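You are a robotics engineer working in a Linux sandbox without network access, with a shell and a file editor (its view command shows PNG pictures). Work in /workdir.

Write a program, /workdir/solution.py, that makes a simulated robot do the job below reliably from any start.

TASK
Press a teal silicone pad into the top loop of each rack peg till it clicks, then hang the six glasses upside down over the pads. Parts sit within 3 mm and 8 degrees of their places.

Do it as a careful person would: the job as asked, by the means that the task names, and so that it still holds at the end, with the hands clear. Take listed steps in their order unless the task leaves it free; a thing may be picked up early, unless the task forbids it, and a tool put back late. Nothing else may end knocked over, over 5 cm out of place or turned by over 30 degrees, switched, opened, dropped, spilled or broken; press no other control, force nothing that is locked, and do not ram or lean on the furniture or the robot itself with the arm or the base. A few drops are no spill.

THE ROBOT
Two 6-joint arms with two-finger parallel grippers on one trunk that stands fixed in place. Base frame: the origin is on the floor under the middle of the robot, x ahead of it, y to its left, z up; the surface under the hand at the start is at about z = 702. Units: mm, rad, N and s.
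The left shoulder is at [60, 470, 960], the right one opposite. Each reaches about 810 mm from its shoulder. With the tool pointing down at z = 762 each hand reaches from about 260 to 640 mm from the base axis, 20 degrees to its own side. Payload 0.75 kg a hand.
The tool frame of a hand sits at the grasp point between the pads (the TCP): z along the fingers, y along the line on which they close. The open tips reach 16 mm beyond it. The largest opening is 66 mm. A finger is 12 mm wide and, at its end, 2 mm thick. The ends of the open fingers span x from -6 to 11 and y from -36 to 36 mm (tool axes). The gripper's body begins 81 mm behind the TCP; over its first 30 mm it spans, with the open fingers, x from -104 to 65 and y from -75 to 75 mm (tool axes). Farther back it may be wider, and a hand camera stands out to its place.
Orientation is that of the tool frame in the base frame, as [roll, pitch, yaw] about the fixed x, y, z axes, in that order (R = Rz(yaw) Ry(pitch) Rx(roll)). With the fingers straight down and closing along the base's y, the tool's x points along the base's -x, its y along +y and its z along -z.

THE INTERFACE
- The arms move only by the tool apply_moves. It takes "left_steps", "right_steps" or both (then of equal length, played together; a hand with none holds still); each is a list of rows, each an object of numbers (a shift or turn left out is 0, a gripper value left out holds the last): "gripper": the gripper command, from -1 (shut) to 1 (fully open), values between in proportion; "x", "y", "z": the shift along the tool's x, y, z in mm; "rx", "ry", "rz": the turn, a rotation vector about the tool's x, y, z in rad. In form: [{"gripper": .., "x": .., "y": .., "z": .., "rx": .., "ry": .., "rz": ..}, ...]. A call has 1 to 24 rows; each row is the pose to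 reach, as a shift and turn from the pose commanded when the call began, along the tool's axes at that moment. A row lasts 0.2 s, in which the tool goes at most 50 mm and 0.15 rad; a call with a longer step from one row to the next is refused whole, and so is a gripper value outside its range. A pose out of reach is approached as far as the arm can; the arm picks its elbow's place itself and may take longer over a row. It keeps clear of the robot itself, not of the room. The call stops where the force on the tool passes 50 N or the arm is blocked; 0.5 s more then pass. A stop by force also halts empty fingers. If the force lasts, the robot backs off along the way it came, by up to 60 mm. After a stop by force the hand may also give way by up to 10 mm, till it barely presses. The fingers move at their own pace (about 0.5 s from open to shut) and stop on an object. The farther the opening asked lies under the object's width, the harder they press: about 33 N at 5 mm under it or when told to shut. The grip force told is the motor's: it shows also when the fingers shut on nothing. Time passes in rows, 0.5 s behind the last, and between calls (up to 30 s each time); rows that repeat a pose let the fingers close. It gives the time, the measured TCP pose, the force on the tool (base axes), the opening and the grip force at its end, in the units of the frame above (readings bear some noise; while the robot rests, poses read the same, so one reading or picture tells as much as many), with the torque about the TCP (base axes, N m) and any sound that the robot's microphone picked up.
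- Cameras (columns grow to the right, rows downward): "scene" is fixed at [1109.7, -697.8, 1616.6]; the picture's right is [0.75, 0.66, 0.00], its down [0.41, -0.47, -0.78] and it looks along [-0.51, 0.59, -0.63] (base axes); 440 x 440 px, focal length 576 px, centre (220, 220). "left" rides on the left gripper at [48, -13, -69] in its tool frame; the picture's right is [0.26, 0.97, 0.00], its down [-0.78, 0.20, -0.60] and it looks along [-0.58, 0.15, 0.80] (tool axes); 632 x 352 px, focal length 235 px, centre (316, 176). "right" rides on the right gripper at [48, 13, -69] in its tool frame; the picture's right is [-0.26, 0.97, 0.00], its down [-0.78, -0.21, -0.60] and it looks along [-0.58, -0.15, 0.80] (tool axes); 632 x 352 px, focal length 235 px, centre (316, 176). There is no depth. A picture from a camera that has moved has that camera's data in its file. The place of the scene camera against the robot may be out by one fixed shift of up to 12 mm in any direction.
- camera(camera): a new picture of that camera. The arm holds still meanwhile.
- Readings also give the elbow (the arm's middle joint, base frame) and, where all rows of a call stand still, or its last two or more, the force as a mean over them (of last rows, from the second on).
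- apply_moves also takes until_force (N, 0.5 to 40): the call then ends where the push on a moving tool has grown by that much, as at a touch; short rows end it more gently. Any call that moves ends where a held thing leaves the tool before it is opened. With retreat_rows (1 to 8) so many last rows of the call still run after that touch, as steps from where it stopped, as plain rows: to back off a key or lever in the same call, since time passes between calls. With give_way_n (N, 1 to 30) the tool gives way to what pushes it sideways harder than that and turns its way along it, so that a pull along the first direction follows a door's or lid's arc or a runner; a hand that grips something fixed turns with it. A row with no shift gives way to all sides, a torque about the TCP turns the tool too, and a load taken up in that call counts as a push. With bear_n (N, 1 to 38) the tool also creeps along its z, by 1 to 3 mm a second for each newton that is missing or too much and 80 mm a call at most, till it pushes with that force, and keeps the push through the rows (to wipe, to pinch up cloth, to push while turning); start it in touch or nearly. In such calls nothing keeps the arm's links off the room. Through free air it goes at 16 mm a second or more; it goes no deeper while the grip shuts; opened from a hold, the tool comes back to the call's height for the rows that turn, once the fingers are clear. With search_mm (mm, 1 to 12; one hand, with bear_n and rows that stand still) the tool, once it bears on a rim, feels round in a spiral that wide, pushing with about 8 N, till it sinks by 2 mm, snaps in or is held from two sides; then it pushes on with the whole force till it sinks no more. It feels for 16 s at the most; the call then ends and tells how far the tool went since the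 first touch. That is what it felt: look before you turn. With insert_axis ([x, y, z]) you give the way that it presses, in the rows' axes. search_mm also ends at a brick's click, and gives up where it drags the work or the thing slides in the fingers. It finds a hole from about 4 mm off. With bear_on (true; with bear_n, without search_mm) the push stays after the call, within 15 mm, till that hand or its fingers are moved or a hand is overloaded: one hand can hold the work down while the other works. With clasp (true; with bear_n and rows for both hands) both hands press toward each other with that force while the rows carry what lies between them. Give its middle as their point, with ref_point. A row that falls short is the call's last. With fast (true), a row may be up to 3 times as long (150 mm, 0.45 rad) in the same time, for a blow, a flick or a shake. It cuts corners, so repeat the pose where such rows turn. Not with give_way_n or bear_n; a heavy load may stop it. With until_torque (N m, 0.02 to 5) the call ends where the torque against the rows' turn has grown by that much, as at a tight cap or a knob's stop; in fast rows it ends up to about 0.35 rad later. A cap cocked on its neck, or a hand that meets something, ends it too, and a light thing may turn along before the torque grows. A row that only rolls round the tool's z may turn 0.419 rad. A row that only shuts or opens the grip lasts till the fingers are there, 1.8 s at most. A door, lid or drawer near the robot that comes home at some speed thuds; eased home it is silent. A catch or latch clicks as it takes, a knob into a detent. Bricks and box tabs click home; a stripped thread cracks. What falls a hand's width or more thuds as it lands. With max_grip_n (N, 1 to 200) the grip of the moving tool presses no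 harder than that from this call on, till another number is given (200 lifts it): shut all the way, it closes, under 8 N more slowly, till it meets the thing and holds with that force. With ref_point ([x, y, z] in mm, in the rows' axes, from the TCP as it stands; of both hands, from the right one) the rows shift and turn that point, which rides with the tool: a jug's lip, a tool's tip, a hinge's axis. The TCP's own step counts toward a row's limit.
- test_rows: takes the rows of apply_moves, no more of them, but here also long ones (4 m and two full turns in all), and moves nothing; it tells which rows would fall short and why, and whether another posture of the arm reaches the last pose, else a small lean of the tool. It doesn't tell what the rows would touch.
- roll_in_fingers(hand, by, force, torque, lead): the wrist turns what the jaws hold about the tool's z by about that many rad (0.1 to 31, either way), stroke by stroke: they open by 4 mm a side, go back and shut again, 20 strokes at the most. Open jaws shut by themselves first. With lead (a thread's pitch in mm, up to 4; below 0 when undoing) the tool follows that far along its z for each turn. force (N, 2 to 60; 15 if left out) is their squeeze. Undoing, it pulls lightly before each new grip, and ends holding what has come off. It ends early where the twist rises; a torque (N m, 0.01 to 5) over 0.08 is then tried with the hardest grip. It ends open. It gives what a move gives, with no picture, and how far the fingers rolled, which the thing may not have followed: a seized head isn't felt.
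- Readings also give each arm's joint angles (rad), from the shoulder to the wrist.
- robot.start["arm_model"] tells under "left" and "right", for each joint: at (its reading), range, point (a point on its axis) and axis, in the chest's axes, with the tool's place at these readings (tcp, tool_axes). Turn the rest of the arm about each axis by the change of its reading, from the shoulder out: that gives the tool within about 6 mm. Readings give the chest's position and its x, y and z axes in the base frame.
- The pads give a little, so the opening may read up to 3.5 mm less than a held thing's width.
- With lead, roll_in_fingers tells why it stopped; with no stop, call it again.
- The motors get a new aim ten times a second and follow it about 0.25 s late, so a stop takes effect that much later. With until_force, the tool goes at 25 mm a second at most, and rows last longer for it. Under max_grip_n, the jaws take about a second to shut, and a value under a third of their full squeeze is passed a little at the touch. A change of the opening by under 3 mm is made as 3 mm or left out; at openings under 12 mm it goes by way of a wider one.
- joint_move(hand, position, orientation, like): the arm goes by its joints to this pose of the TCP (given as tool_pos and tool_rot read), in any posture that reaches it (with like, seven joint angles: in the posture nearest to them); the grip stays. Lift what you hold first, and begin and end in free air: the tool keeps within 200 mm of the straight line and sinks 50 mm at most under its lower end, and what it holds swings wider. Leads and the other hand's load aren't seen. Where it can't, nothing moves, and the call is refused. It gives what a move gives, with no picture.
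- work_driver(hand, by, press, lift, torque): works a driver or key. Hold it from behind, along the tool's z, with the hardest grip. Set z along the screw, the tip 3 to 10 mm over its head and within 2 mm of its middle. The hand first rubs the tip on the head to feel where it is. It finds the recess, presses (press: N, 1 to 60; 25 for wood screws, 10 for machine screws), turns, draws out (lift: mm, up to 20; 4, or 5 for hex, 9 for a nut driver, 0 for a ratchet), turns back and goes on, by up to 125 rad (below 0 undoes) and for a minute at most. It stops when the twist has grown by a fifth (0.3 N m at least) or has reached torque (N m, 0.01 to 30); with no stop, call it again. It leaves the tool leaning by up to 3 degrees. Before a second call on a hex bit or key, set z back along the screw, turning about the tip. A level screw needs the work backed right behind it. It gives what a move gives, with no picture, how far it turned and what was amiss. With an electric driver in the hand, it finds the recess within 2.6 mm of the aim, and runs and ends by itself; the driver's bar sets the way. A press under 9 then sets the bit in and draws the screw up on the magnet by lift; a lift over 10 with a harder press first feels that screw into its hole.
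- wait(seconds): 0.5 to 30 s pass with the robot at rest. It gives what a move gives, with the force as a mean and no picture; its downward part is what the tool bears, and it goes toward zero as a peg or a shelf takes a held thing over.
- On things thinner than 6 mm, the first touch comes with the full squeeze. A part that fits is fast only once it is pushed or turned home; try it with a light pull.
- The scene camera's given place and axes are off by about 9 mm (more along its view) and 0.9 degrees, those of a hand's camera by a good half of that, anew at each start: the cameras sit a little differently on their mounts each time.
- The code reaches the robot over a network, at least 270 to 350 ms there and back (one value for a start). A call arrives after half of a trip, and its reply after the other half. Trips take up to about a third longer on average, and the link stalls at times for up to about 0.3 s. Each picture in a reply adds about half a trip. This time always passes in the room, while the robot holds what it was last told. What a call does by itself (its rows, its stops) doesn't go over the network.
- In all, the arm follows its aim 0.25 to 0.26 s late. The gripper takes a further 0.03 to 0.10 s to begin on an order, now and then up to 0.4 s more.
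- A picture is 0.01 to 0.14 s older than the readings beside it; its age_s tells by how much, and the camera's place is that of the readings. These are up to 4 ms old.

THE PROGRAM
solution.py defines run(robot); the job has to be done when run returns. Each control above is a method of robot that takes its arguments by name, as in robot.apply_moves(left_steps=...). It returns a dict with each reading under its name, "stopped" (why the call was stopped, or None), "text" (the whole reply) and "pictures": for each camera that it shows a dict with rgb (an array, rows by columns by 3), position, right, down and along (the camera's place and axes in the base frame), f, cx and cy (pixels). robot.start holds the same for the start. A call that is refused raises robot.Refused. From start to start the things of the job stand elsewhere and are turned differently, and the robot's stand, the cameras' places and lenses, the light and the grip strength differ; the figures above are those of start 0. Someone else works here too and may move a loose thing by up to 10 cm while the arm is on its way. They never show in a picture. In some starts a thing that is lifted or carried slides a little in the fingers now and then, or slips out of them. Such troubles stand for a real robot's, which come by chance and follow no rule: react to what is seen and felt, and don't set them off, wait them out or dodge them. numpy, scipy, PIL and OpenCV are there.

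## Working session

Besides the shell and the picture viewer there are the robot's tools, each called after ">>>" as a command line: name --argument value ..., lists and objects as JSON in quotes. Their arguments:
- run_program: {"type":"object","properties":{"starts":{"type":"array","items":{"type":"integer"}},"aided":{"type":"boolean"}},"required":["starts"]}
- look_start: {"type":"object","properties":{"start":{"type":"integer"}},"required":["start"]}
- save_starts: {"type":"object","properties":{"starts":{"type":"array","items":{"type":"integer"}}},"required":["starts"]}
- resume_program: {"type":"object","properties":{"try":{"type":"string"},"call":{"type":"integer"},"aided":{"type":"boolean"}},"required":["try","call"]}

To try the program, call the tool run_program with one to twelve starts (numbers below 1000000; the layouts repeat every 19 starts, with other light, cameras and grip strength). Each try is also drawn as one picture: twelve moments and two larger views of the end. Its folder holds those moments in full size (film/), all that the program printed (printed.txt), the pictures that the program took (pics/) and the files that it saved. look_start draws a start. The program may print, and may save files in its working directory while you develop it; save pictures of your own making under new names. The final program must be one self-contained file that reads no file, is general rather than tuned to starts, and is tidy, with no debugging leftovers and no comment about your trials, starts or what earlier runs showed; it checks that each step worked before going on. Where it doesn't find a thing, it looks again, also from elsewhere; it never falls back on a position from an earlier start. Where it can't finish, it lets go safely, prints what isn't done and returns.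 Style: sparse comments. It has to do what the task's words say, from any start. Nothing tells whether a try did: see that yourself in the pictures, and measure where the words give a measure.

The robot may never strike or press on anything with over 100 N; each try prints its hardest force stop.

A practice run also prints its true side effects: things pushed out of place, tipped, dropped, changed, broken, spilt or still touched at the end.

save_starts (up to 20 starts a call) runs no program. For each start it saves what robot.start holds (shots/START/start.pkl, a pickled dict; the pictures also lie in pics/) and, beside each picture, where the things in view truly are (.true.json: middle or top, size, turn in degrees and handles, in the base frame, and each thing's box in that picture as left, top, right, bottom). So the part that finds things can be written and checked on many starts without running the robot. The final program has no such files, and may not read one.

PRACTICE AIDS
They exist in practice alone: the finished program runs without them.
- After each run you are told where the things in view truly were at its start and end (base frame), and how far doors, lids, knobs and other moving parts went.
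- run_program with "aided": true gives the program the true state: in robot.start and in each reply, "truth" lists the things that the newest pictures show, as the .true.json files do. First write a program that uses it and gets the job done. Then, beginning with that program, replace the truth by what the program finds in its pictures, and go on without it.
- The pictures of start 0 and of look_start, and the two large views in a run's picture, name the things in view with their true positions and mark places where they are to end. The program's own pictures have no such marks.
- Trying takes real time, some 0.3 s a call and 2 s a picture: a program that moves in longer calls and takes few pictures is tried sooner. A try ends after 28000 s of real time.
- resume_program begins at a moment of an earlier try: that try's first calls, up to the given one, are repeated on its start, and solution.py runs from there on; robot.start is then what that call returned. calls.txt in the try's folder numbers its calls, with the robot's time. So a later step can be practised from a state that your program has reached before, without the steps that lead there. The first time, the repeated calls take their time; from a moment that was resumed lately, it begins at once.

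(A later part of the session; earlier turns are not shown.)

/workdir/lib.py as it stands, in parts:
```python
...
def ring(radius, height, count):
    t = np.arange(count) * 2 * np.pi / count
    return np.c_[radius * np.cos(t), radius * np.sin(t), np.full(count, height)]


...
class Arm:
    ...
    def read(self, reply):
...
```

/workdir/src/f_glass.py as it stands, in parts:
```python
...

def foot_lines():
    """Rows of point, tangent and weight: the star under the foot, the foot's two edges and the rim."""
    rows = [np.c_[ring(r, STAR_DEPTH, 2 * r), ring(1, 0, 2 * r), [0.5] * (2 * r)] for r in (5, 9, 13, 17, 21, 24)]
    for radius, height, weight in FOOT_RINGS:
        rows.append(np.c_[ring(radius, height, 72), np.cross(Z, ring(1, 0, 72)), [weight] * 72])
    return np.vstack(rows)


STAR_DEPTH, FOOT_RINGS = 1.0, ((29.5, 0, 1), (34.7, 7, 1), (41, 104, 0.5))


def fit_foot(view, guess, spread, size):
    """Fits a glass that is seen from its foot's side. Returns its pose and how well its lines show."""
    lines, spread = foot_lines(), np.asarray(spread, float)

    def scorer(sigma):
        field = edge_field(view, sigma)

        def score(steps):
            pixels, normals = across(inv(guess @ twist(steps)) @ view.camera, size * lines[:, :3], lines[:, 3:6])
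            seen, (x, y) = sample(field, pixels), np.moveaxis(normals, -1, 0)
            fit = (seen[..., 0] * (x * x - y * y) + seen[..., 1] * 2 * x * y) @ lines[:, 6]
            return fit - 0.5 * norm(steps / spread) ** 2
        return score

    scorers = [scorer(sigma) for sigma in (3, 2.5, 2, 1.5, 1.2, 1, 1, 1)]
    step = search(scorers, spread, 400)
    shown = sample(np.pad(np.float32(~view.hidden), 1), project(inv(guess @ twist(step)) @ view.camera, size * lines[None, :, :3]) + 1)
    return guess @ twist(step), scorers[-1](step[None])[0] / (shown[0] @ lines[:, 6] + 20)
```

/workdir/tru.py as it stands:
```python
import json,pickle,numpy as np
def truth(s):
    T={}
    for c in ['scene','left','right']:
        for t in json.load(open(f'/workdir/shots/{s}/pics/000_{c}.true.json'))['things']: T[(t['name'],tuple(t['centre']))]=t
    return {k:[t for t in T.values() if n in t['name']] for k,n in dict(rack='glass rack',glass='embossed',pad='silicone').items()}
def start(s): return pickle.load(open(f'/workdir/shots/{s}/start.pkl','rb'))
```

```bash
cd /workdir && cat src/h_cell.py src/i_pads.py
```

```text
# ---- The work cell: what stands where, and how the arms get about in it

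SPINS = np.arange(-180, 180, 5) * DEG


def view_poses(arm, eye, target):
    """Tool poses with the camera at eye and the target in the part of the picture that the fingers leave free."""
    return frame_along(unit(np.subtract(target, eye)), eye) @ turn(2, SPINS) @ turn(0, -0.34) @ inv(arm.eye)


def off_rack(racks, spots):
    """How far spots on the table lie outside the rack's base."""
    return norm(np.maximum(np.abs(place(inv(racks), spots)[..., :2]) - (55, 100), 0)) - 32


def nearest(spots, others):
    """For each spot, the level distance to the nearest of the others."""
    gaps = np.asarray(spots)[..., None, :2] - np.reshape(others, (-1, 3))[:, :2]
    return norm(gaps).min(-1, initial=1e3)


def rest_pose(arm):
    s = MIRROR[arm.side]
    return pose(aim(s * 20 * DEG, 80 * DEG), (330, -s * 380, 1080))


class Cell:
    def __init__(self, robot):
        self.arms = {side: Arm(robot, side) for side in SIDES}
        self.left, self.right = self.arms.values()
        self.estimate = Estimate(self.arms)
        self.pads, self.glasses = [], []
        self.padded, self.hung = set(), set()
        self.at_work = None

    rack = property(lambda self: self.estimate.rack)
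    table = property(lambda self: self.estimate.table)
    size = property(lambda self: self.estimate.size)

    def seat(self, peg):
        """The middle of a seated pad's top, in the rack's frame."""
        return self.size * (LOOPS[peg] + SEATED * Z)

    def hanging(self, peg):
        return shift(self.seat(peg) + self.size * GLASS_BASE * Z) @ turn(0, np.pi)

    def obstacles(self, arm, rack=None):
        pad, glass = pad_points(self.size)[:48:6], self.size * GLASS_POINTS
        fixed = [self.size * RACK_POINTS] + [self.seat(peg) + pad for peg in self.padded]
        fixed += [place(self.hanging(peg), glass) for peg in self.hung]
        other = self.left if arm is self.right else self.right
        return np.vstack([place(self.rack if rack is None else rack, np.vstack(fixed)),
                          place(other.tool, hand_corners(other.width))]
                         + [spot + pad for spot in self.pads] + [spot + glass for spot in self.glasses])

    def room(self, arm, tools, width=OPEN, glass=None, points=None):
        """The clearance at each of these poses; minus infinity out of reach."""
        room, reached = np.full(len(tools), -np.inf), arm.leeway(tools) > 0.03
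        if reached.any():
            points = self.obstacles(arm) if points is None else points
            room[reached] = clearance(arm, arm.inverse(tools[reached]), points, self.table, width, glass)
        return room

    def choose(self, arm, tools, room, cost=0, least=3, plenty=25):
        """The index of the pose that is clear, easy on the joints and near the arm's posture, or None."""
        turning = np.nan_to_num(np.abs(arm.inverse(tools) - arm.q)[:, 3:].sum(1))
        merit = np.minimum(room, plenty) + 60 * np.minimum(arm.leeway(tools), 0.35) - 1.5 * turning - cost
        return int(np.argmax(np.where(room >= least, merit, -np.inf))) if room.max() >= least else None

    def travel(self, arm, tool, glass=None, speed=200, points=None, width=None):
        """Goes to a pose, over a detour where the direct way isn't clear."""
        if self.at_work not in (arm.side, None):
            idle, self.at_work = self.arms[self.at_work], None
            self.travel(idle, rest_pose(idle))
        self.at_work = arm.side
        goal, random = arm.inverse(tool), np.random.default_rng(1)
        points = self.obstacles(arm) if points is None else points
        if np.isnan(goal).any():
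            raise Failed(f"the {arm.side} arm can't reach")
        for stray in np.linspace(0, 0.9, 200) ** 1.3:
            vias = arm.q + np.outer(np.sort(random.beta(0.4, 0.4, 2)), goal - arm.q)
            vias += stray * random.normal([0, -1, 0, 0, 0.3, 0], [0.4, 0.5, 0.5, 0.4, 0.5, 0.4], (2, 6))
            stops = [arm.q, *np.clip(vias, LOWEST, HIGHEST), goal]
            path = np.vstack([np.linspace(a, b, 16) for a, b in zip(stops, stops[1:])])
            room = clearance(arm, path, points, self.table, max(arm.width, width or 0), glass)
            tips = place(arm.forward(path), TIP)
            wanted = np.minimum(room[0] + 0.2 * norm(tips - tips[0]), room[-1] + 0.2 * norm(tips - tips[-1]))
            if (room > np.minimum(wanted - 3, 30)).all():
                LOG('   detour', stray) if stray else 0
                return arm.follow(arm.pace(path, speed), width=width)
        raise Failed(f"the {arm.side} arm finds no clear way")

    def view(self, arm, eye, target, roll=None):
        """A picture of the target from this place, or None where the hand can't go."""
        tools = view_poses(arm, eye, target)
        q = np.nan_to_num(arm.inverse(tools))
        cost = 5 * np.abs(q[:, 3]) + (0 if roll is None else 20 * np.abs(q[:, 5] - roll))
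        best = self.choose(arm, tools, self.room(arm, tools), cost, least=20)
        if best is None:
            return None
        self.travel(arm, tools[best], width=OPEN)
        return arm.look()

    def sight_rack(self, arm, view, slid=3.0):
        """Updates the estimate. Returns the rack's pose as this very picture has it, or None."""
        self.estimate.loosen(slid)
        sighting = self.estimate.sight(arm, view.rgb)
        if sighting is None:
            return None
        self.estimate.absorb([sighting])
        return arm.camera @ inv(pose(sighting[2], self.size * sighting[2][:3, 3]))

    def seek_rack(self):
        for eye in ((-230, -130, 426), (-160, -250, 446), (-200, 0, 400)):
            middle = self.rack[:3, 3]
            view = self.view(self.right, np.maximum(middle + eye, (280, -400, 0)), middle + 80 * Z, roll=0)
            if view and self.estimate.find_rack(self.right, view.rgb):
                return
        raise Failed("the rack wasn't found")

    def fit_camera(self, arm):
        best = 0
        for x, y in ((330, 330), (400, 470), (300, 200)):
            spot = np.array([x, -MIRROR[arm.side] * y, 1000])
            arm.swing(pose(aim(heading_of(spot - SHOULDER[arm.side]), 115 * DEG), spot))
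            widths, pictures = zip(*[(arm.grip(width), arm.look().rgb) for width in (26, 46, OPEN)])
            eye, quality = fit_eye(arm.side, pictures, widths)
            LOG('eye', arm.side, untwist(inv(nominal_eye(arm.side)) @ eye) * [1000, 1000, 1000, 1, 1, 1], quality)
            if quality > best:
                best, arm.eye, self.estimate.eyes[arm.side] = quality, eye, eye
            if best > 0.7:
                break
        arm.swing(rest_pose(arm))

    def calibrate(self):
        """Looks at the rack from many postures, which fixes its pose and the arms' errors. Returns the views."""
        estimate, sightings, views = self.estimate, [], []
        for arm in self.arms.values():
            self.fit_camera(arm)
        self.seek_rack()
        prior = estimate.mean.copy(), estimate.cov + np.diag(np.r_[100, 100, 0, 1, np.zeros(37)] ** 2)
        for arm in (self.right, self.left):
            for bearing, away, up, roll in ((0, 260, 400, 0), (-35, 230, 330, 0), (-10, 260, 290, 0),
                                            (0, 130, 400, 1.5), (40, 260, 400, 1.5), (-30, 200, 400, 2.8),
                                            (30, 230, 370, -1.5), (0, 150, 400, -2.8)):
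                middle = self.rack[:3, 3]
                way = heading_of(SHOULDER[arm.side] - middle) + MIRROR[arm.side] * bearing * DEG
                view = self.view(arm, middle + [away * np.cos(way), away * np.sin(way), up], middle + 100 * Z, roll)
                sighting = view and estimate.sight(arm, view.rgb)
                if sighting:
                    sightings.append(sighting)
                    views.append((arm, arm.q, view))
                    estimate.absorb(sightings, prior)
            if sum(sighting[0] == arm.side for sighting in sightings) < 3:
                raise Failed(f"the {arm.side} camera doesn't make out the rack")
        LOG('rack', estimate.mean[:3], estimate.mean[3] / DEG, self.size * 100, 'zero', estimate.mean[5:11] / DEG, estimate.mean[23:29] / DEG)
        return [view._replace(camera=arm.forward(q) @ arm.eye) for arm, q, view in views]

    def spot_loose_pads(self, views):
        seats, spots, found = place(self.rack, [self.seat(peg) for peg in range(6)]), [], []
        for view in views:
            eye = view.camera[:3, 3]
            spots += [spot for spot, share in spot_pads(view, self.table, self.size) if 0.6 < share < 1.35
                      and all(norm(np.cross(seats[peg] - eye, unit(spot - eye))) > 25 for peg in self.padded)]
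        spots = np.reshape(spots, (-1, 3))
        while len(spots):
            gaps = norm(spots[:, None] - spots)
            gaps = gaps[np.argmax((gaps < 12).sum(1))]
            found.append(np.median(spots[gaps < 12], 0))
            spots = spots[gaps > 28]
        return found

    def spot_loose_glasses(self, views):
        found = spot_glasses(views, (150, -350), (900, 750), self.table, self.size)
        return [spot for spot, score, _ in found if score > 0.27 and off_rack(self.rack, spot) > 22]

    def survey(self, views=(), near=(300, 0, 0)):
        """Looks over the table from more and more places, till all loose pads and glasses are found."""
        views, wanted = list(views), (6 - len(self.padded), 6 - len(self.hung))
        targets = grid([270, 450, 650], [-430, -230, -30, 130, 320, 510], [self.table + 50])
        targets = targets[np.argsort(nearest(targets, near))]
        for group in [[]] + np.array_split(targets, 6):
            for target in group:
                arm = self.left if target[1] > 0 else self.right
                out = (target - SHOULDER[arm.side]) * [1, 1, 0]
                views += filter(None, [self.view(arm, target - unit(out) * max(norm(out) - 470, 0) + 340 * Z, target)])
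            pads, glasses = self.spot_loose_pads(views), self.spot_loose_glasses(views) if views else []
            if len(pads) >= wanted[0] and len(glasses) >= wanted[1]:
                break
        self.pads, self.glasses = pads[:wanted[0]], glasses[:wanted[1]]
        LOG('survey', len(views), 'pads', np.reshape(pads, (-1, 3))[:, :2].round().tolist(), 'glasses', np.reshape(glasses, (-1, 3))[:, :2].round().tolist())
# ---- Handling pads

def pad_grips(cell, spot):
    """Tool poses that take a pad by its cap, and how far each of them leans."""
    spin, lean = grid(SPINS[::2], np.array([0, 15, -15, 30, -30, 42, -42]) * DEG).T
    tools = shift(spot - cell.size * 6 * Z) @ turn(2, spin) @ turn(1, np.pi - lean) @ shift(3 * Z - TIP)
    return tools, np.abs(lean)


def choose_low(cell, arm, tools, width, cost=0):
    """The best of these poses that can also be come at from straight above, or None."""
    room = np.minimum(cell.room(arm, tools, width), cell.room(arm, shift(60 * Z) @ tools, width))
    best = cell.choose(arm, tools, room, cost)
    return None if best is None else tools[best]


def held_pad(cell, arm, view, guess):
    """The pad's pose in the tool's frame, or None if it isn't between the fingers."""
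    seen, quality = fit_pad(view, arm.tool @ guess, (0.002, 0.002, 0.002, 2.5, 0.7, 1.5), cell.size)
    LOG('  held', untwist(inv(arm.tool @ guess) @ seen) * [57, 57, 57, 1, 1, 1], quality, arm.width)
    KEEP('held', view=view, seen=seen, size=cell.size)
    return inv(arm.tool) @ seen if quality > 0.5 and arm.width > 20 else None


def take_pad(cell, index):
    """Picks up a loose pad. Returns its pose in the tool's frame, or None after a new look at the table."""
    arm, spot = cell.right, cell.pads.pop(index)
    for _ in range(3):
        tools, lean = pad_grips(cell, spot)
        grip = choose_low(cell, arm, tools, 52, 50 * lean)
        if grip is None:
            raise Failed("a pad lies where the hand can't get at it")
        cell.travel(arm, shift(60 * Z) @ grip, width=52)
        view = arm.look()
        spots = [other for other in cell.spot_loose_pads([view]) if nearest(other, cell.pads) > 20] or [spot]
        guess = min(spots, key=lambda other: norm(other - spot))
        seen, quality = fit_pad(view, shift(guess), (0.01, 0.01, 0.01, 4, 4, 1), cell.size)
        moved, spot = seen[:3, 3] - spot, seen[:3, 3]
        LOG('pad', spot, moved, quality, 'lean', angle_between(grip[:3, 2], -Z) / DEG)
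        KEEP('pad', view=view, seen=seen, size=cell.size)
        if quality < 0.6:
            break
        if norm(moved) > 12:
            continue
        grip = shift(moved) @ grip
        arm.line(shift(25 * Z) @ grip, shift(1.5 * Z) @ grip, speed=70)
        arm.settle(grip, within=(0.9, 1.8, 0.9))
        held = inv(arm.tool) @ pose(turn(2, heading_of(arm.tool[:3, 1]) - np.pi / 2), spot)
        held[1, 3] = 0
        arm.grip(0)
        arm.line(shift(60 * Z) @ grip, speed=80)
        held = held_pad(cell, arm, arm.look(), held)
        if held is not None:
            return held
        if arm.width > 5:
            arm.line(shift(2 * Z) @ grip, speed=60)
            arm.grip(52)
            arm.line(shift(60 * Z) @ grip)
        break
    cell.survey(near=spot)
    return None


def put_pad_down(cell, held, spots):
    """Sets the held pad on the first of these spots that the hand can get at."""
    arm = cell.right
    for spot in spots:
        spot = np.r_[spot[:2], cell.table + cell.size * PAD_HEIGHT]
        tool = choose_low(cell, arm, shift(spot) @ turn(2, SPINS) @ inv(held), 48)
        if tool is not None:
            cell.travel(arm, shift(60 * Z) @ tool)
            if arm.width < 20:
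                return cell.survey(near=arm.tool[:3, 3])
            arm.line(shift(5 * Z) @ tool, speed=80)
            arm.line(shift(-Z) @ tool, speed=15)
            arm.grip(48)
            arm.line(shift(60 * Z) @ tool)
            return cell.pads.append(spot)
    raise Failed("there is no free place for a pad")


def press_pad(cell, held, peg):
    """Presses the held pad into a loop. Tells whether it clicked."""
    arm = cell.right
    tool = choose_low(cell, arm, cell.rack @ shift(cell.seat(peg)) @ turn(2, SPINS) @ inv(held), 46)
    if tool is None:
        raise Failed("a peg is out of reach")
    seated = inv(cell.rack) @ tool @ held
    cell.travel(arm, shift(60 * Z) @ tool)
    for attempt in range(4):
        arm.line(shift(14 * Z) @ tool, speed=60)
        view = arm.look()
        rack, held = cell.sight_rack(arm, view), held_pad(cell, arm, view, held)
        if held is None:
            return False
        tool = (cell.rack if rack is None else rack) @ seated @ inv(held)
        KEEP('press', view=view, rack=rack, size=cell.size)
        LOG('press', peg, 'miss', arm.settle(shift(9.5 * Z) @ tool, within=(0.6, 0.6, 1.5)))
        arm.heard = ""
        arm.line(shift(3 * Z) @ tool, speed=12, loaded=True)
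        for force in (5, 12, 19, 26, 33, 39):
            arm.push(tool, -force * Z)
            LOG('   push', force, (place(arm.tool, TIP) - place(tool, TIP)), arm.force, 'dq', (arm.goal - arm.q) * 1000, arm.width)
            KEEP('push', q=arm.q, goal=arm.goal, force=arm.force, want=force)
            if "snap" in arm.heard or arm.stopped:
                break
        arm.push(arm.tool, -2 * Z)
        if "snap" in arm.heard:
            arm.grip(46, loaded=True)
            arm.line(shift(45 * Z) @ tool, speed=80)
            cell.padded.add(peg)
            view = arm.look()
            rack = cell.sight_rack(arm, view)
            seen, quality = fit_pad(view, cell.rack @ seated, (0.1, 0.1, 0.01, 3, 3, 3), cell.size)
            LOG('  seated', untwist(inv((cell.rack if rack is None else rack) @ seated) @ seen) * [57, 57, 57, 1, 1, 1], quality)
            TRUE('silicone', seen[:3, 3] - 7.9 * Z)
            return True
    return False


def fit_pads(cell):
    for _ in range(18):
        SAVE(cell)
        if len(cell.padded) == 6:
            return
        if not cell.pads:
            cell.survey()
        if not cell.pads:
            raise Failed("a pad wasn't found")
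        held = take_pad(cell, 0)
        if held is not None and not press_pad(cell, held, min(set(range(6)) - cell.padded)):
            raise Failed("a pad doesn't click in")
```

```bash
cd /workdir && cat src/j_slide.py src/k_glasses.py debug.py build.py t/e4.py t/e5.py L
```

```text
# ---- Sliding the rack by the right end of its handle

BAR = np.array([0, -90.0, 198])
BASE = grid([-78, 78], [-122, 0, 122], [0])
TRAIL = 220.0


def dragged(rack, *legs):
    """Poses that the rack passes while its handle is led along straight legs; it trails as a cart does."""
    bar, heading, poses = place(rack, BAR), heading_of(rack[:3, 1]), []
    for stop, count in legs:
        share, back = np.linspace(0, 1, count)[bool(poses):, None], heading_of(bar - stop)
        headings = back + 2 * np.arctan(np.tan((heading - back) / 2) * np.exp(-share * norm(stop - bar) / TRAIL))
        poses.append(pose(turn(2, headings - np.pi / 2), bar + share[..., None] * (stop - bar)) @ shift(-BAR))
        bar, heading = stop, headings[-1]
    return np.swapaxes(np.concatenate(poses), 0, 1)


def plan_slide(cell):
    """A way that brings all pegs within the right arm's reach, over the part of the table next to the robot."""
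    rack, shoulder = cell.rack, SHOULDER["right"]
    inward, onward, reach, bearing = grid([0, 20, 50, 100], [25, 50], [325, 345, 365], np.arange(30, 61, 3) * DEG).T
    via = place(rack, BAR - np.outer(inward, X) - np.outer(onward, Y))
    goal = np.c_[shoulder[0] + reach * np.cos(bearing), shoulder[1] + reach * np.sin(bearing), via[:, 2]]
    ways = dragged(rack, (via, 4), (goal, 13))
    base = place(ways, BASE).reshape(len(ways), -1, 3)
    before = place(inv(rack), base)
    wrists = place(ways[:, -1], LOOPS * [2.1, 1.3, 1]) - shoulder
    cost = norm(wrists[..., :2]).max(1) + 0.1 * (inward + onward) + 3 * np.maximum(255 - base[..., 0].min(1), 0)
    cost += 3 * np.maximum(np.minimum(before[..., 0] + 100, -180 - before[..., 1]), 0).max(1)
    for spot in cell.glasses:
        cost += 25 * in_the_way(ways, spot, 60)
    return ways[np.argmin(cost)]


def in_the_way(way, spot, margin):
    gaps = off_rack(way, spot)
    return gaps.min(-1) < np.minimum(margin, gaps[..., 0] - 1)


def apart(racks, rack):
    return norm(place(racks, BASE) - place(rack, BASE)).max(-1)


def slide(cell, way):
    """Leads the rack along the way, taking a new hold where the arm's reach or a slip calls for it."""
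    arm = cell.right
    roll, lean, flip = grid(np.arange(-40, 21, 10), np.arange(-10, 51, 10), [90, -90]).T * DEG
    holds = shift(cell.size * BAR) @ turn(1, roll) @ turn(0, np.pi + lean) @ turn(2, flip) @ shift(-Z)
    for _ in range(6):
        LOG('slide: off', apart(way[-1], cell.rack), cell.rack[:2, 3], heading_of(cell.rack[:3, 0]) / DEG)
        if apart(way[-1], cell.rack) < 20:
            return
        ahead = way[min(np.argmin(apart(way, cell.rack)) + 1, len(way) - 1):]
        tools = cell.rack @ holds
        runs = np.cumprod(arm.leeway(ahead[:, None] @ holds) > 0.06, 0).sum(0)
        points = cell.obstacles(arm)
        points = points[norm(points - place(cell.rack, cell.size * BAR)) > 36]
        room = np.minimum(cell.room(arm, tools, 30, points=points), cell.room(arm, tools @ shift(-45 * Z), 30))
        best = cell.choose(arm, tools, np.where(runs > 0, room, -np.inf), 15 * np.abs(roll) + 8 * lean - 10 * runs)
        if best is None:
            raise Failed("the rack's handle is out of reach")
        hold, ahead = holds[best], ahead[:runs[best]]
        LOG('  hold', roll[best] / DEG, lean[best] / DEG, flip[best] / DEG, room[best], runs[best])
        cell.travel(arm, cell.rack @ hold @ shift(-45 * Z), width=30)
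        if cell.sight_rack(arm, arm.look()) is None:
            cell.seek_rack()
            continue
        arm.line(cell.rack @ hold, speed=60)
        arm.settle(cell.rack @ hold, within=1.5)
        if 2 < arm.grip(0) < 12:
            for part in np.array_split(ahead, -(-len(ahead) // 5)):
                moved = arm.line(*(part @ hold), speed=50, loaded=True)
                cell.estimate.put(arm.tool @ inv(hold))
                seen = cell.sight_rack(arm, arm.look(), slid=10)
                LOG('  lag', untwist(inv(part[-1]) @ cell.rack) * [57, 57, 57, 1, 1, 1], 'tilt', None if seen is None else seen[:2, 2] / DEG, arm.width, arm.force)
                TRUE('glass rack', cell.rack[:3, 3] + 114.5 * Z)
                TRUE('tray', cell.rack[:3, 3] + 8 * Z)
                if not moved or seen is None or apart(part[-1], cell.rack) > 60:
                    break
            arm.follow([arm.q])
        arm.grip(30)
        arm.line(arm.tool @ shift(-45 * Z), speed=60)
        if cell.sight_rack(arm, arm.look(), slid=10) is None:
            cell.seek_rack()
    raise Failed("the rack doesn't slide to its place")


def draw_rack_near(cell):
    """Sets aside what lies in the way, then slides the rack. Returns the way that it took."""
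    for _ in range(24):
        way = plan_slide(cell)
        pads = [i for i, spot in enumerate(cell.pads) if not pad_can_stay(way, spot[None], 0)[0]]
        glasses = [i for i, spot in enumerate(cell.glasses) if in_the_way(way, spot, 60)]
        LOG('in the way', pads, glasses)
        SAVE(cell)
        if pads:
            held = take_pad(cell, min(pads, key=lambda i: norm(cell.pads[i] - SHOULDER["right"])))
            if held is not None:
                spots = grid(np.arange(255, 420, 12), np.arange(-480, 120, 12), [0])
                spots = spots[pad_can_stay(way, spots, 15)]
                spots = spots[(nearest(spots, cell.pads) > 70) & (nearest(spots, cell.glasses) > 120)]
                put_pad_down(cell, held, spots[np.argsort(spots[:, 0] + 0.1 * spots[:, 1])])
        else:
            slide(cell, way)
            return way
    raise Failed("the table in front of the rack doesn't come clear")


def pad_can_stay(way, spots, margin):
    gaps = off_rack(way, spots)
    return (gaps.min(0) > 45 + margin) & (gaps[-1] > 60 + margin) & (nearest(spots, SHOULDER["right"]) < 575 - margin)
# ---- Handling glasses. They are wider than the fingertips open, so the left hand takes them by the wall, and the
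# right hand by the foot, slantwise and deep between its fingers, where these stand farther apart.

FOOT_HOLD = shift([-19.4, 0, -32]) @ turn(1, -25 * DEG) @ shift(-11 * Z)


def rim_grips(cell, spot, leans):
    """Tool poses that pinch an upright glass's wall, and how far each of them leans along it."""
    spin, lean, flip = grid(SPINS[::2], np.multiply(leans, DEG), [np.pi / 2, -np.pi / 2]).T
    wall = shift(spot) @ turn(2, spin) @ shift(cell.size * np.array([39.6, 0, 94])) @ turn(1, np.pi + 0.07)
    inset = np.c_[np.full(len(lean), -1.5), 0 * lean, 6 * np.abs(np.sin(lean)) - 4]
    return wall @ turn(2, flip) @ turn(1, lean) @ shift(inset), np.abs(lean)


def plan_handover(cell, held):
    """Where the left hand offers the glass, lying level under its fingers, and how the right hand comes at it."""
    pinch = heading_of(inv(held)[:3, 3])
    x, y, up, heading, rise = grid([300, 350, 400], [-60, 0, 60], [390, 430], [70, 90, 110], [0, 15, 30]).T
    offers = pose(aim(heading * DEG, -rise * DEG, np.pi - pinch), np.c_[x, y, cell.table + up])
    takes = offers[:, None] @ turn(2, SPINS[::3]) @ inv(FOOT_HOLD)
    ease = np.minimum(cell.right.leeway(takes), cell.right.leeway(takes @ FOOT_HOLD @ shift(-80 * Z) @ inv(FOOT_HOLD)))
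    for back in (0, 60):
        ease = np.minimum(ease, cell.left.leeway(offers @ shift(back * Z) @ inv(held))[:, None])
    twisted = np.nan_to_num(np.abs(cell.right.inverse(takes)[..., [3, 5]]).sum(-1))
    i, j = np.unravel_index(np.argmax(np.minimum(ease, 0.4) - 0.03 * twisted + 0.001 * rise[:, None]), ease.shape)
    LOG('handover', x[i], y[i], up[i], heading[i], rise[i], ease[i, j], cell.left.inverse(offers[i] @ inv(held)), cell.right.inverse(takes[i, j]))
    return offers[i], SPINS[::3][j]
import pickle as _pk, os as _os
np.set_printoptions(precision=2,suppress=True,linewidth=200)
_S=dict(n=0,t=0,last=None,robot=None,quiet=False)
def LOG(*a):
    if _S['quiet']: return
    a=[round(float(v),2) if isinstance(v,(float,np.floating)) else v for v in a]
    if _S['robot'] is None: print(*a); return
    with open('log.txt','a') as f: print('%d %.0f'%(_S['n'],_S['t']),*a,file=f)
def KEEP(tag,**k):
    if _S['robot'] is None: return
    with open('keep.pkl','ab') as f: _pk.dump(dict({a:tuple(b) if isinstance(b,View) else b for a,b in k.items()},tag=tag,n=_S['n'],truth=things(),W=_S.get('W')),f)
def SAVE(cell,tag=''):
    robots={s:a.robot for s,a in cell.arms.items()}
    for a in cell.arms.values(): a.robot=None
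    n=_S['n']; _pk.dump(dict(vars(cell),arms={s:vars(a) for s,a in cell.arms.items()},left=0,right=0,estimate={k:v for k,v in vars(cell.estimate).items() if k!='arms'},_W=_S.get('W')),open('state_%d.pkl'%n,'wb')); LOG('SAVED',n,tag)
    for s,a in cell.arms.items(): a.robot=robots[s]
def LOAD(robot,folder,n,cls=None):
    d=_pk.load(open('/workdir/runs/%s/state_%d.pkl'%(folder,n),'rb')); _S['n']=n; robot.start=robot.wait(seconds=.5); cell=(cls or Cell)(robot)
    for s,a in cell.arms.items(): vars(a).update(d['arms'][s],robot=robot); a.read(robot.start)
    vars(cell.estimate).update(d['estimate']); _S['W']=d['_W']
    vars(cell).update({k:v for k,v in d.items() if k not in ('arms','left','right','estimate','_W')}); return cell
def gauge(cell):
    t=_S['robot'].start.get('truth')
    if not t: return
    t=[x for x in (t['things'] if isinstance(t,dict) else t) if x['name']=='glass rack'][0]; _S['W']=cell.rack@inv(pose(turn(2,(t['yaw']+90)*DEG),(*t['centre'][:2],t['foot_top_z'][0]))); LOG('gauge',_S['W'][:3,3],heading_of(_S['W'][:3,0])/DEG,'size',t['size'][0]/2.62)
def things(name=''):
    t=(_S['last'] or {}).get('truth') or []; t=t['things'] if isinstance(t,dict) else t
    return [x for x in t if name in x['name']]
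def TRUE(name,near,tag=''):
    L=things(name)
    if L:
        W=_S.get('W',np.eye(4)); t=min(L,key=lambda t:norm(place(W,t['centre'])-near)); LOG('  true',tag,name,t['centre'],'est-true',near-place(W,t['centre']),'tilt',t['tilt'],'yaw',t.get('yaw')); return t
def kept(folder):
    out=[]
    with open(folder+'/keep.pkl','rb') as f:
        while True:
            try: out.append(_pk.load(f))
            except EOFError: return out
class Spy:
    def __init__(s,r): s._r=r; s.start=r.start; s.Refused=r.Refused; _S['robot']=s; _S['last']=r.start
    def __getattr__(s,k):
        def f(**kw):
            _S['n']+=1; r=getattr(s._r,k)(**kw); _S['t']=r.get('time',_S['t'])
            if r.get('pictures'): _S['last']=r
            if r.get('stopped') or r.get('heard'): LOG('  !',r.get('stopped'),r.get('heard'))
            for key in r:
                if 'reach' in key: LOG('  !',key,r[key])
            return r
        return f
if 'run' in globals():
    _run=run
    def run(robot): _run(Spy(robot))
VERBOSE=False
def draw(rgb,uv,box=None,k=2,gamma=.7,r=1.):
    x0,y0,x1,y1=box or (0,0,rgb.shape[1],rgb.shape[0])
    im=cv2.warpAffine((255*(rgb/255.)**gamma).astype(np.uint8),np.array([[k,0,(.5-x0)*k-.5],[0,k,(.5-y0)*k-.5]],float),(int((x1-x0)*k),int((y1-y0)*k)),flags=cv2.INTER_CUBIC)
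    for U,c in zip(uv if isinstance(uv,list) else [uv],((255,0,0),(0,255,0),(0,120,255),(255,255,0))):
        for u in U.reshape(-1,2): cv2.circle(im,tuple(np.round(((u-[x0,y0]+.5)*k-.5)*16).clip(-99999,99999).astype(int).tolist()),int(16*r),c,-1,cv2.LINE_AA,4)
    return im
"""build.py [test.py]: joins src/*.py (and a test) into solution.py; 'final' strips the LOG lines"""
import glob,sys,re
final='final' in sys.argv
parts=[open(f).read().rstrip('\n') for f in sorted(glob.glob('/workdir/src/*.py'))]
txt='\n\n\n'.join(parts)+'\n'
if final:
    txt=''.join(l for l in txt.splitlines(True) if not re.match(r'\s*(LOG|KEEP|TRUE|SAVE)\(',l))
else:
    txt+='\n\n'+open('/workdir/debug.py').read()
    open('/workdir/lib.py','w').write(txt)
    for a in sys.argv[1:]: txt+='\n\n'+open(a).read()
open('/workdir/solution.py','w').write(txt)
compile(txt,'solution.py','exec')
def run(robot):
    robot=Spy(robot); cell=Cell(robot); views=cell.calibrate(); gauge(cell); cell.survey(views)
    cell.way=draw_rack_near(cell); fit_pads(cell)
def run(robot):
    robot=Spy(robot); c=LOAD(robot,'036_start0',293); L,R=c.left,c.right
    for idx,leans in ((5,[0]),(3,[0])):
        spot=c.glasses.pop(idx); T,lean=rim_grips(c,spot,leans)
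        room=np.minimum(c.room(L,T,30),c.room(L,shift(130*Z)@T,30)); g=T[c.choose(L,T,room)]
        c.travel(L,shift(80*Z)@g,width=OPEN); v=L.look(); KEEP('over',view=v,guess=shift(spot))
        F=spot_glasses([v],spot-60,spot+60,c.table,c.size,.75,0); LOG(F[0][0]-spot,F[0][1:]); g=shift(F[0][0]-spot)@g; spot=F[0][0]; TRUE('embossed',spot+52*Z)
        L.line(shift(30*Z)@g,width=30); L.line(g,speed=50); L.settle(g,1.5); held=inv(L.tool)@shift(spot); LOG('w',L.grip(0))
        KEEP('pinch',view=L.look(),guess=L.tool@held)
        L.line(shift(130*Z)@g,speed=80); KEEP('pinch',view=L.look(),guess=L.tool@held); TRUE('embossed',place(L.tool@held,52*Z))
        offer,spin=plan_handover(c,held); c.travel(L,offer@inv(held),held,speed=150)
        KEEP('pinch',view=L.look(),guess=L.tool@held); TRUE('embossed',place(L.tool@held,52*Z))
        c.at_work=None; c.travel(R,offer@turn(2,spin)@shift(-120*Z)@inv(FOOT_HOLD),width=OPEN)
        for back in (120,75):
            R.line(offer@turn(2,spin)@shift(-back*Z)@inv(FOOT_HOLD)); KEEP('offer',view=R.look(),guess=L.tool@held)
        c.held=held; c.spin=spin; SAVE(c)
        if idx==3: break
        R.line(offer@turn(2,spin)@shift(-130*Z)@inv(FOOT_HOLD))
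        c.travel(L,shift(130*Z)@g,held); L.line(shift(10*Z)@g); L.line(g,speed=15); L.grip(30); L.line(shift(80*Z)@g); c.glasses.append(spot)
#!/bin/bash
# L [run-prefix] : log without sightings
d=$(ls -d /workdir/runs/${1}* | tail -1); echo $d; grep -v ' sight \|SAVED' $d/log.txt | sed 's/  */ /g; s/\[ /[/g'
```

View /workdir/start0/pics/000_scene.png

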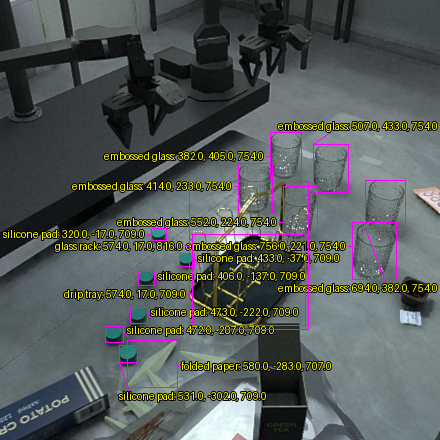

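```bash
cd /workdir && ls runs | tail -12; ls runs/037_start0 runs/037_start0/pics | head -40; cat t/foot.py; cat t/o6.py; cat t/lay.py; cat mont.py
```

```text
031_start14
031_start2
031_start32
031_start36
031_start9
032_start9
033_start0
034_start0
035_start0
036_start0
037_start0
038_start0
runs/037_start0:
calls.txt
film
film.png
keep.pkl
log.txt
pics
printed.txt
solution.py
state_312.pkl
state_338.pkl

runs/037_start0/pics:
338_right.json
338_right.png
342_left.json
342_left.png
346_left.json
346_left.png
349_left.json
349_left.png
352_left.json
352_left.png
356_right.json
356_right.png
358_right.json
358_right.png
370_left.json
370_left.png
374_left.json
374_left.png
376_left.json
376_left.png
380_left.json
380_left.png
384_right.json
384_right.png
386_right.json
386_right.png
import sys,glob,time; sys.path.insert(0,'/workdir')
from lib import *
from mont import mont
def rect(v,T,h=0,k=5,R=42,rings=(29.5,)):
    g=grid(np.arange(-R*k,R*k)/k,np.arange(-R*k,R*k)/k,[h])[:,[1,0,2]]
    im=sample(v.rgb,project(v.camera,place(T,g)).reshape(2*R*k,2*R*k,2)).copy(); im=(255*(im/255.)**.75).astype(np.uint8)
    e=place(inv(T),v.camera[:3,3])
    for (r,z,_),col in zip(FOOT_RINGS+((0,STAR_DEPTH,0),),((255,0,0),(0,255,0),(0,120,255),(255,255,0),(255,0,255))):
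        P=ring(r,z,24); P=e+(P-e)*(h-e[2])/(z-e[2])
        for p in P: cv2.circle(im,tuple(int(x) for x in (p[:2]+R)*k),1,col,-1)
    return im
if __name__=='__main__':
  ims=[]
  for k in kept(sorted(glob.glob('/workdir/runs/'+sys.argv[1]+'*'))[-1]):
    if k['tag'] in sys.argv[2:]:
        v=View(*k['view']); t=time.time(); T,q=fit_foot(v,k['guess'],(.04,.04,.001,4,4,3),1); print(k['tag'],untwist(inv(k['guess'])@T)*[57,57,57,1,1,1],round(q,2),round(time.time()-t,1)); ims.append(rect(v,T))
  mont(ims[-6:],3)
import sys,time; sys.path.insert(0,'/workdir'); sys.path.insert(0,'/workdir/t')
from lib import *
import lib
from tru import truth,start
from lay import base,P
class R: pass
def fake(s):
    r=R(); r.start=start(s); c=Cell(r); T=truth(s); t=T['rack'][0]
    c.estimate.mean[:4]=*t['centre'][:2],t['foot_top_z'][0],(t['yaw']+90)*DEG
    c.glasses=[np.r_[g['centre'][:2],c.table] for g in T['glass']]; c.pads=[np.r_[g['centre'][:2],c.table+16] for g in T['pad']]
    for a in c.arms.values(): a.q=a.goal=a.inverse(rest_pose(a))
    return c
if __name__=='__main__':
  ims=[]; lib._S['quiet']=True
  for s in range(19):
    c=fake(s); way=plan_slide(c); im=base(s); out=np.vstack([ring(32,0,16)[i*4:i*4+5]+np.multiply(q,(55,100,0)) for i,q in enumerate(((1,1,0),(-1,1,0),(-1,-1,0),(1,-1,0)))])
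    L=[]
    for p in list(c.pads):
        keep=c.pads; c.pads=[q for q in keep if q is not p]; T,lean=pad_grips(c,p); g=choose_low(c,c.right,T,52,50*lean); c.pads=keep; L.append(None if g is None else round(angle_between(g[:3,2],-Z)/DEG))
    for w in way[[7,9,11,13,15]]: cv2.polylines(im,[np.array([P(b) for b in place(w,out)])],True,(200,150,0))
    c.pads=[]; H=[]; like=None
    for i,w in enumerate(way[[0,7,9,11,13,15]]):
        c.right.width=30 if i==0 else 4
        try: like=post_grip(c,w,POST_IN_TOOL,like); H.append('%.0f/%.2f'%(heading_of(like[:3,2])/DEG,c.right.leeway(like)))
        except Failed: H.append('--')
    print(s,way[-1][:2,3].round(),round(heading_of(way[-1][:3,0])/DEG),round(norm((place(way[-1],LOOPS)-SHOULDER['right'])[:,:2]).max()),*H,L)
    ims.append(im)
  from mont import mont
  mont(ims,4)
import sys,json; sys.path.insert(0,'/workdir')
from lib import *
def allthings(s):
    T={}
    for k in (s,s+19):
      for c in ['scene','left','right']:
        for t in json.load(open(f'/workdir/shots/{k}/pics/000_{c}.true.json'))['things']:
            if k==s or not any(n==t['name'] and norm(np.subtract(p,t['centre']))<40 for n,p in T): T[(t['name'],tuple(t['centre']))]=t
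    return [t for t in T.values() if 'size' in t]
K=.25
def P(p): return (int((700-p[1])*K),int((950-p[0])*K))
def base(s):
    im=np.full((int(950*K),int(1400*K),3),255,np.uint8)
    cv2.line(im,P((182,700)),P((182,-700)),(0,0,0))
    for sd in SIDES: cv2.circle(im,P(SHOULDER[sd]),int(590*K),(200,200,200)); cv2.circle(im,P(SHOULDER[sd]),4,(0,0,0),-1)
    for t in allthings(s):
        c=t['centre']; n=t['name']; h=np.ptp(t.get('foot_top_z',[0,t['size'][2]]))
        if 'embossed' in n: cv2.circle(im,P(c),int(41*K),(0,0,255))
        elif 'silicone' in n: cv2.circle(im,P(c),int(17*K),(0,160,140),-1)
        elif 'tray' in n: pass
        else:
            B=place(pose(turn(2,t.get('yaw',0)*DEG),c),np.array([[1,1,0],[1,-1,0],[-1,-1,0],[-1,1,0]])*t['size']/2)
            cv2.polylines(im,[np.array([P(b) for b in B])],True,(200,150,0) if 'rack' in n else (255,0,0) if h>50 else (150,150,150))
            if h>50 and 'rack' not in n: cv2.putText(im,'%d'%h,P(c),0,.3,(255,0,0))
    cv2.putText(im,str(s),(3,12),0,.45,(0,0,0)); cv2.rectangle(im,(0,0),im.shape[1::-1],(0,0,0)); return im
if __name__=='__main__':
    from mont import mont
    mont([base(s) for s in range(19)],4)
import sys
from PIL import Image, ImageDraw
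def mont(fs,cols=2,scale=1.0,out='tmp/a.png'):
    ims=[Image.open(f).convert('RGB') if isinstance(f,str) else Image.fromarray(f) for f in fs]
    w=int(max(i.width for i in ims)*scale);h=int(max(i.height for i in ims)*scale)
    W=Image.new('RGB',(w*cols,h*((len(ims)+cols-1)//cols)))
    for k,i in enumerate(ims):
        i=i.resize((int(i.width*scale),int(i.height*scale)),Image.LANCZOS)
        if isinstance(fs[k],str): ImageDraw.Draw(i).text((3,3),fs[k].split('/')[-1],fill=(255,255,0))
        W.paste(i,(w*(k%cols),h*(k//cols)))
    W.save(out)
if __name__=='__main__': mont(sys.argv[3:],int(sys.argv[1]),float(sys.argv[2]))
```

```bash
cd /workdir && python - <<'E'
import re
s=open('src/f_glass.py').read()
old=s[s.index("def foot_lines():"):s.index("def fit_foot(")]
new='''def foot_lines():
    """Rows of point, tangent and weight: the star under the foot, the foot's edges and the rim."""
    rows = [np.c_[ring(r, depth, 2 * r), ring(1, 0, 2 * r), [0.5] * (2 * r)] for r, depth in STAR]
    for radius, height, weight in FOOT_RINGS:
        rows.append(np.c_[ring(radius, height, 72), np.cross(Z, ring(1, 0, 72)), [weight] * 72])
    return np.vstack(rows)


STAR = ((6, 3), (9, 3), (13, 3), (17, 6), (21, 7))
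FOOT_RINGS = ((29.5, 0.25, 0.6), (34.75, 5.25, 1), (34, 9.5, 0.8), (41, 104, 0.5))


'''
s=s.replace(old,new); open('src/f_glass.py','w').write(s)
s=open('t/foot.py').read().replace('STAR_DEPTH','3'); open('t/foot.py','w').write(s)
E
python build.py && python t/foot.py 037 offer && python t/foot.py 038 offer multi view 2>&1 | tail -20; cat t/e6.py; python t/foot.py 037 offer >/dev/null
```

```text
offer [-2.43  1.4  -0.   -3.28 -1.75  0.2 ] 0.5 0.2
offer [-1.24  1.73  0.   -4.28 -0.74  0.84] 0.47 0.2
offer [-1.98  1.19  0.   -2.53 -0.26 -0.35] 0.5 0.2
offer [-0.84  1.68 -0.   -3.33  0.1   0.76] 0.49 0.2
multi [-2.49  2.59  0.01 -5.95 -1.15 -0.32] 0.42 0.2
multi [-1.75  1.44  0.01 -4.35 -0.64 -1.31] 0.45 0.2
multi [-5.26  1.21 -0.01 -4.72 -1.29 -1.88] 0.41 0.2
multi [-1.73  2.33  0.01 -5.54 -0.82 -0.59] 0.45 0.2
multi [-1.78  1.54  0.   -4.53 -0.61 -1.04] 0.41 0.2
multi [-4.58 -2.28  0.01 -4.16 -0.47 -2.63] 0.41 0.2
multi [-2.3   1.94  0.01 -5.42 -1.2  -0.47] 0.43 0.2
multi [-2.9   1.64  0.   -4.71 -1.18 -0.73] 0.42 0.2
multi [-4.83 -5.5   0.02 -3.59 -1.72 -4.02] 0.34 0.2
multi [-2.17  0.32 -0.   -4.7  -1.4  -0.02] 0.49 0.2
multi [-2.16  1.88 -0.01 -5.79 -0.74 -0.97] 0.48 0.2
multi [ 4.91 -1.66 -0.01 -3.72 -0.3  -4.6 ] 0.27 0.2
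multi [-1.54 -1.57 -0.01 -4.53 -0.87 -1.19] 0.53 0.2
multi [-2.07  0.91  0.01 -5.45 -0.86 -0.8 ] 0.48 0.2
multi [-2.22  0.48  0.01 -4.52 -1.29 -0.17] 0.48 0.2
multi [-2.67  2.15  0.03 -5.43 -1.95 -0.18] 0.49 0.2
multi [-2.03  1.76 -0.02 -5.03 -0.96 -0.49] 0.42 0.2
multi [-2.98  2.78  0.02 -4.8  -2.07 -1.98] 0.39 0.2
multi [-2.    1.59  0.01 -5.34 -1.65 -0.74] 0.53 0.2
multi [-4.92  1.88 -0.   -5.23 -2.95 -0.01] 0.5 0.2
def run(robot):
    robot=Spy(robot); c=LOAD(robot,'037_start0',338); L,R=c.left,c.right; G=L.tool@c.held
    for sp in (0,45,90,135,180,-45,-90):
        for tilt,d in ((5,125),(25,125),(45,120)):
            T=G@turn(2,c.spin+sp*DEG)@turn(1,(30-tilt)*DEG)@shift(-place(R.eye,d*unit(np.array([0,-.1,1]))))
            if R.leeway(T)<.1: LOG('no',sp,tilt); continue
            R.swing(T); KEEP('multi',view=R.look(),guess=G)
        R.line(G@shift(-50*Z)@inv(G)@R.tool)
```

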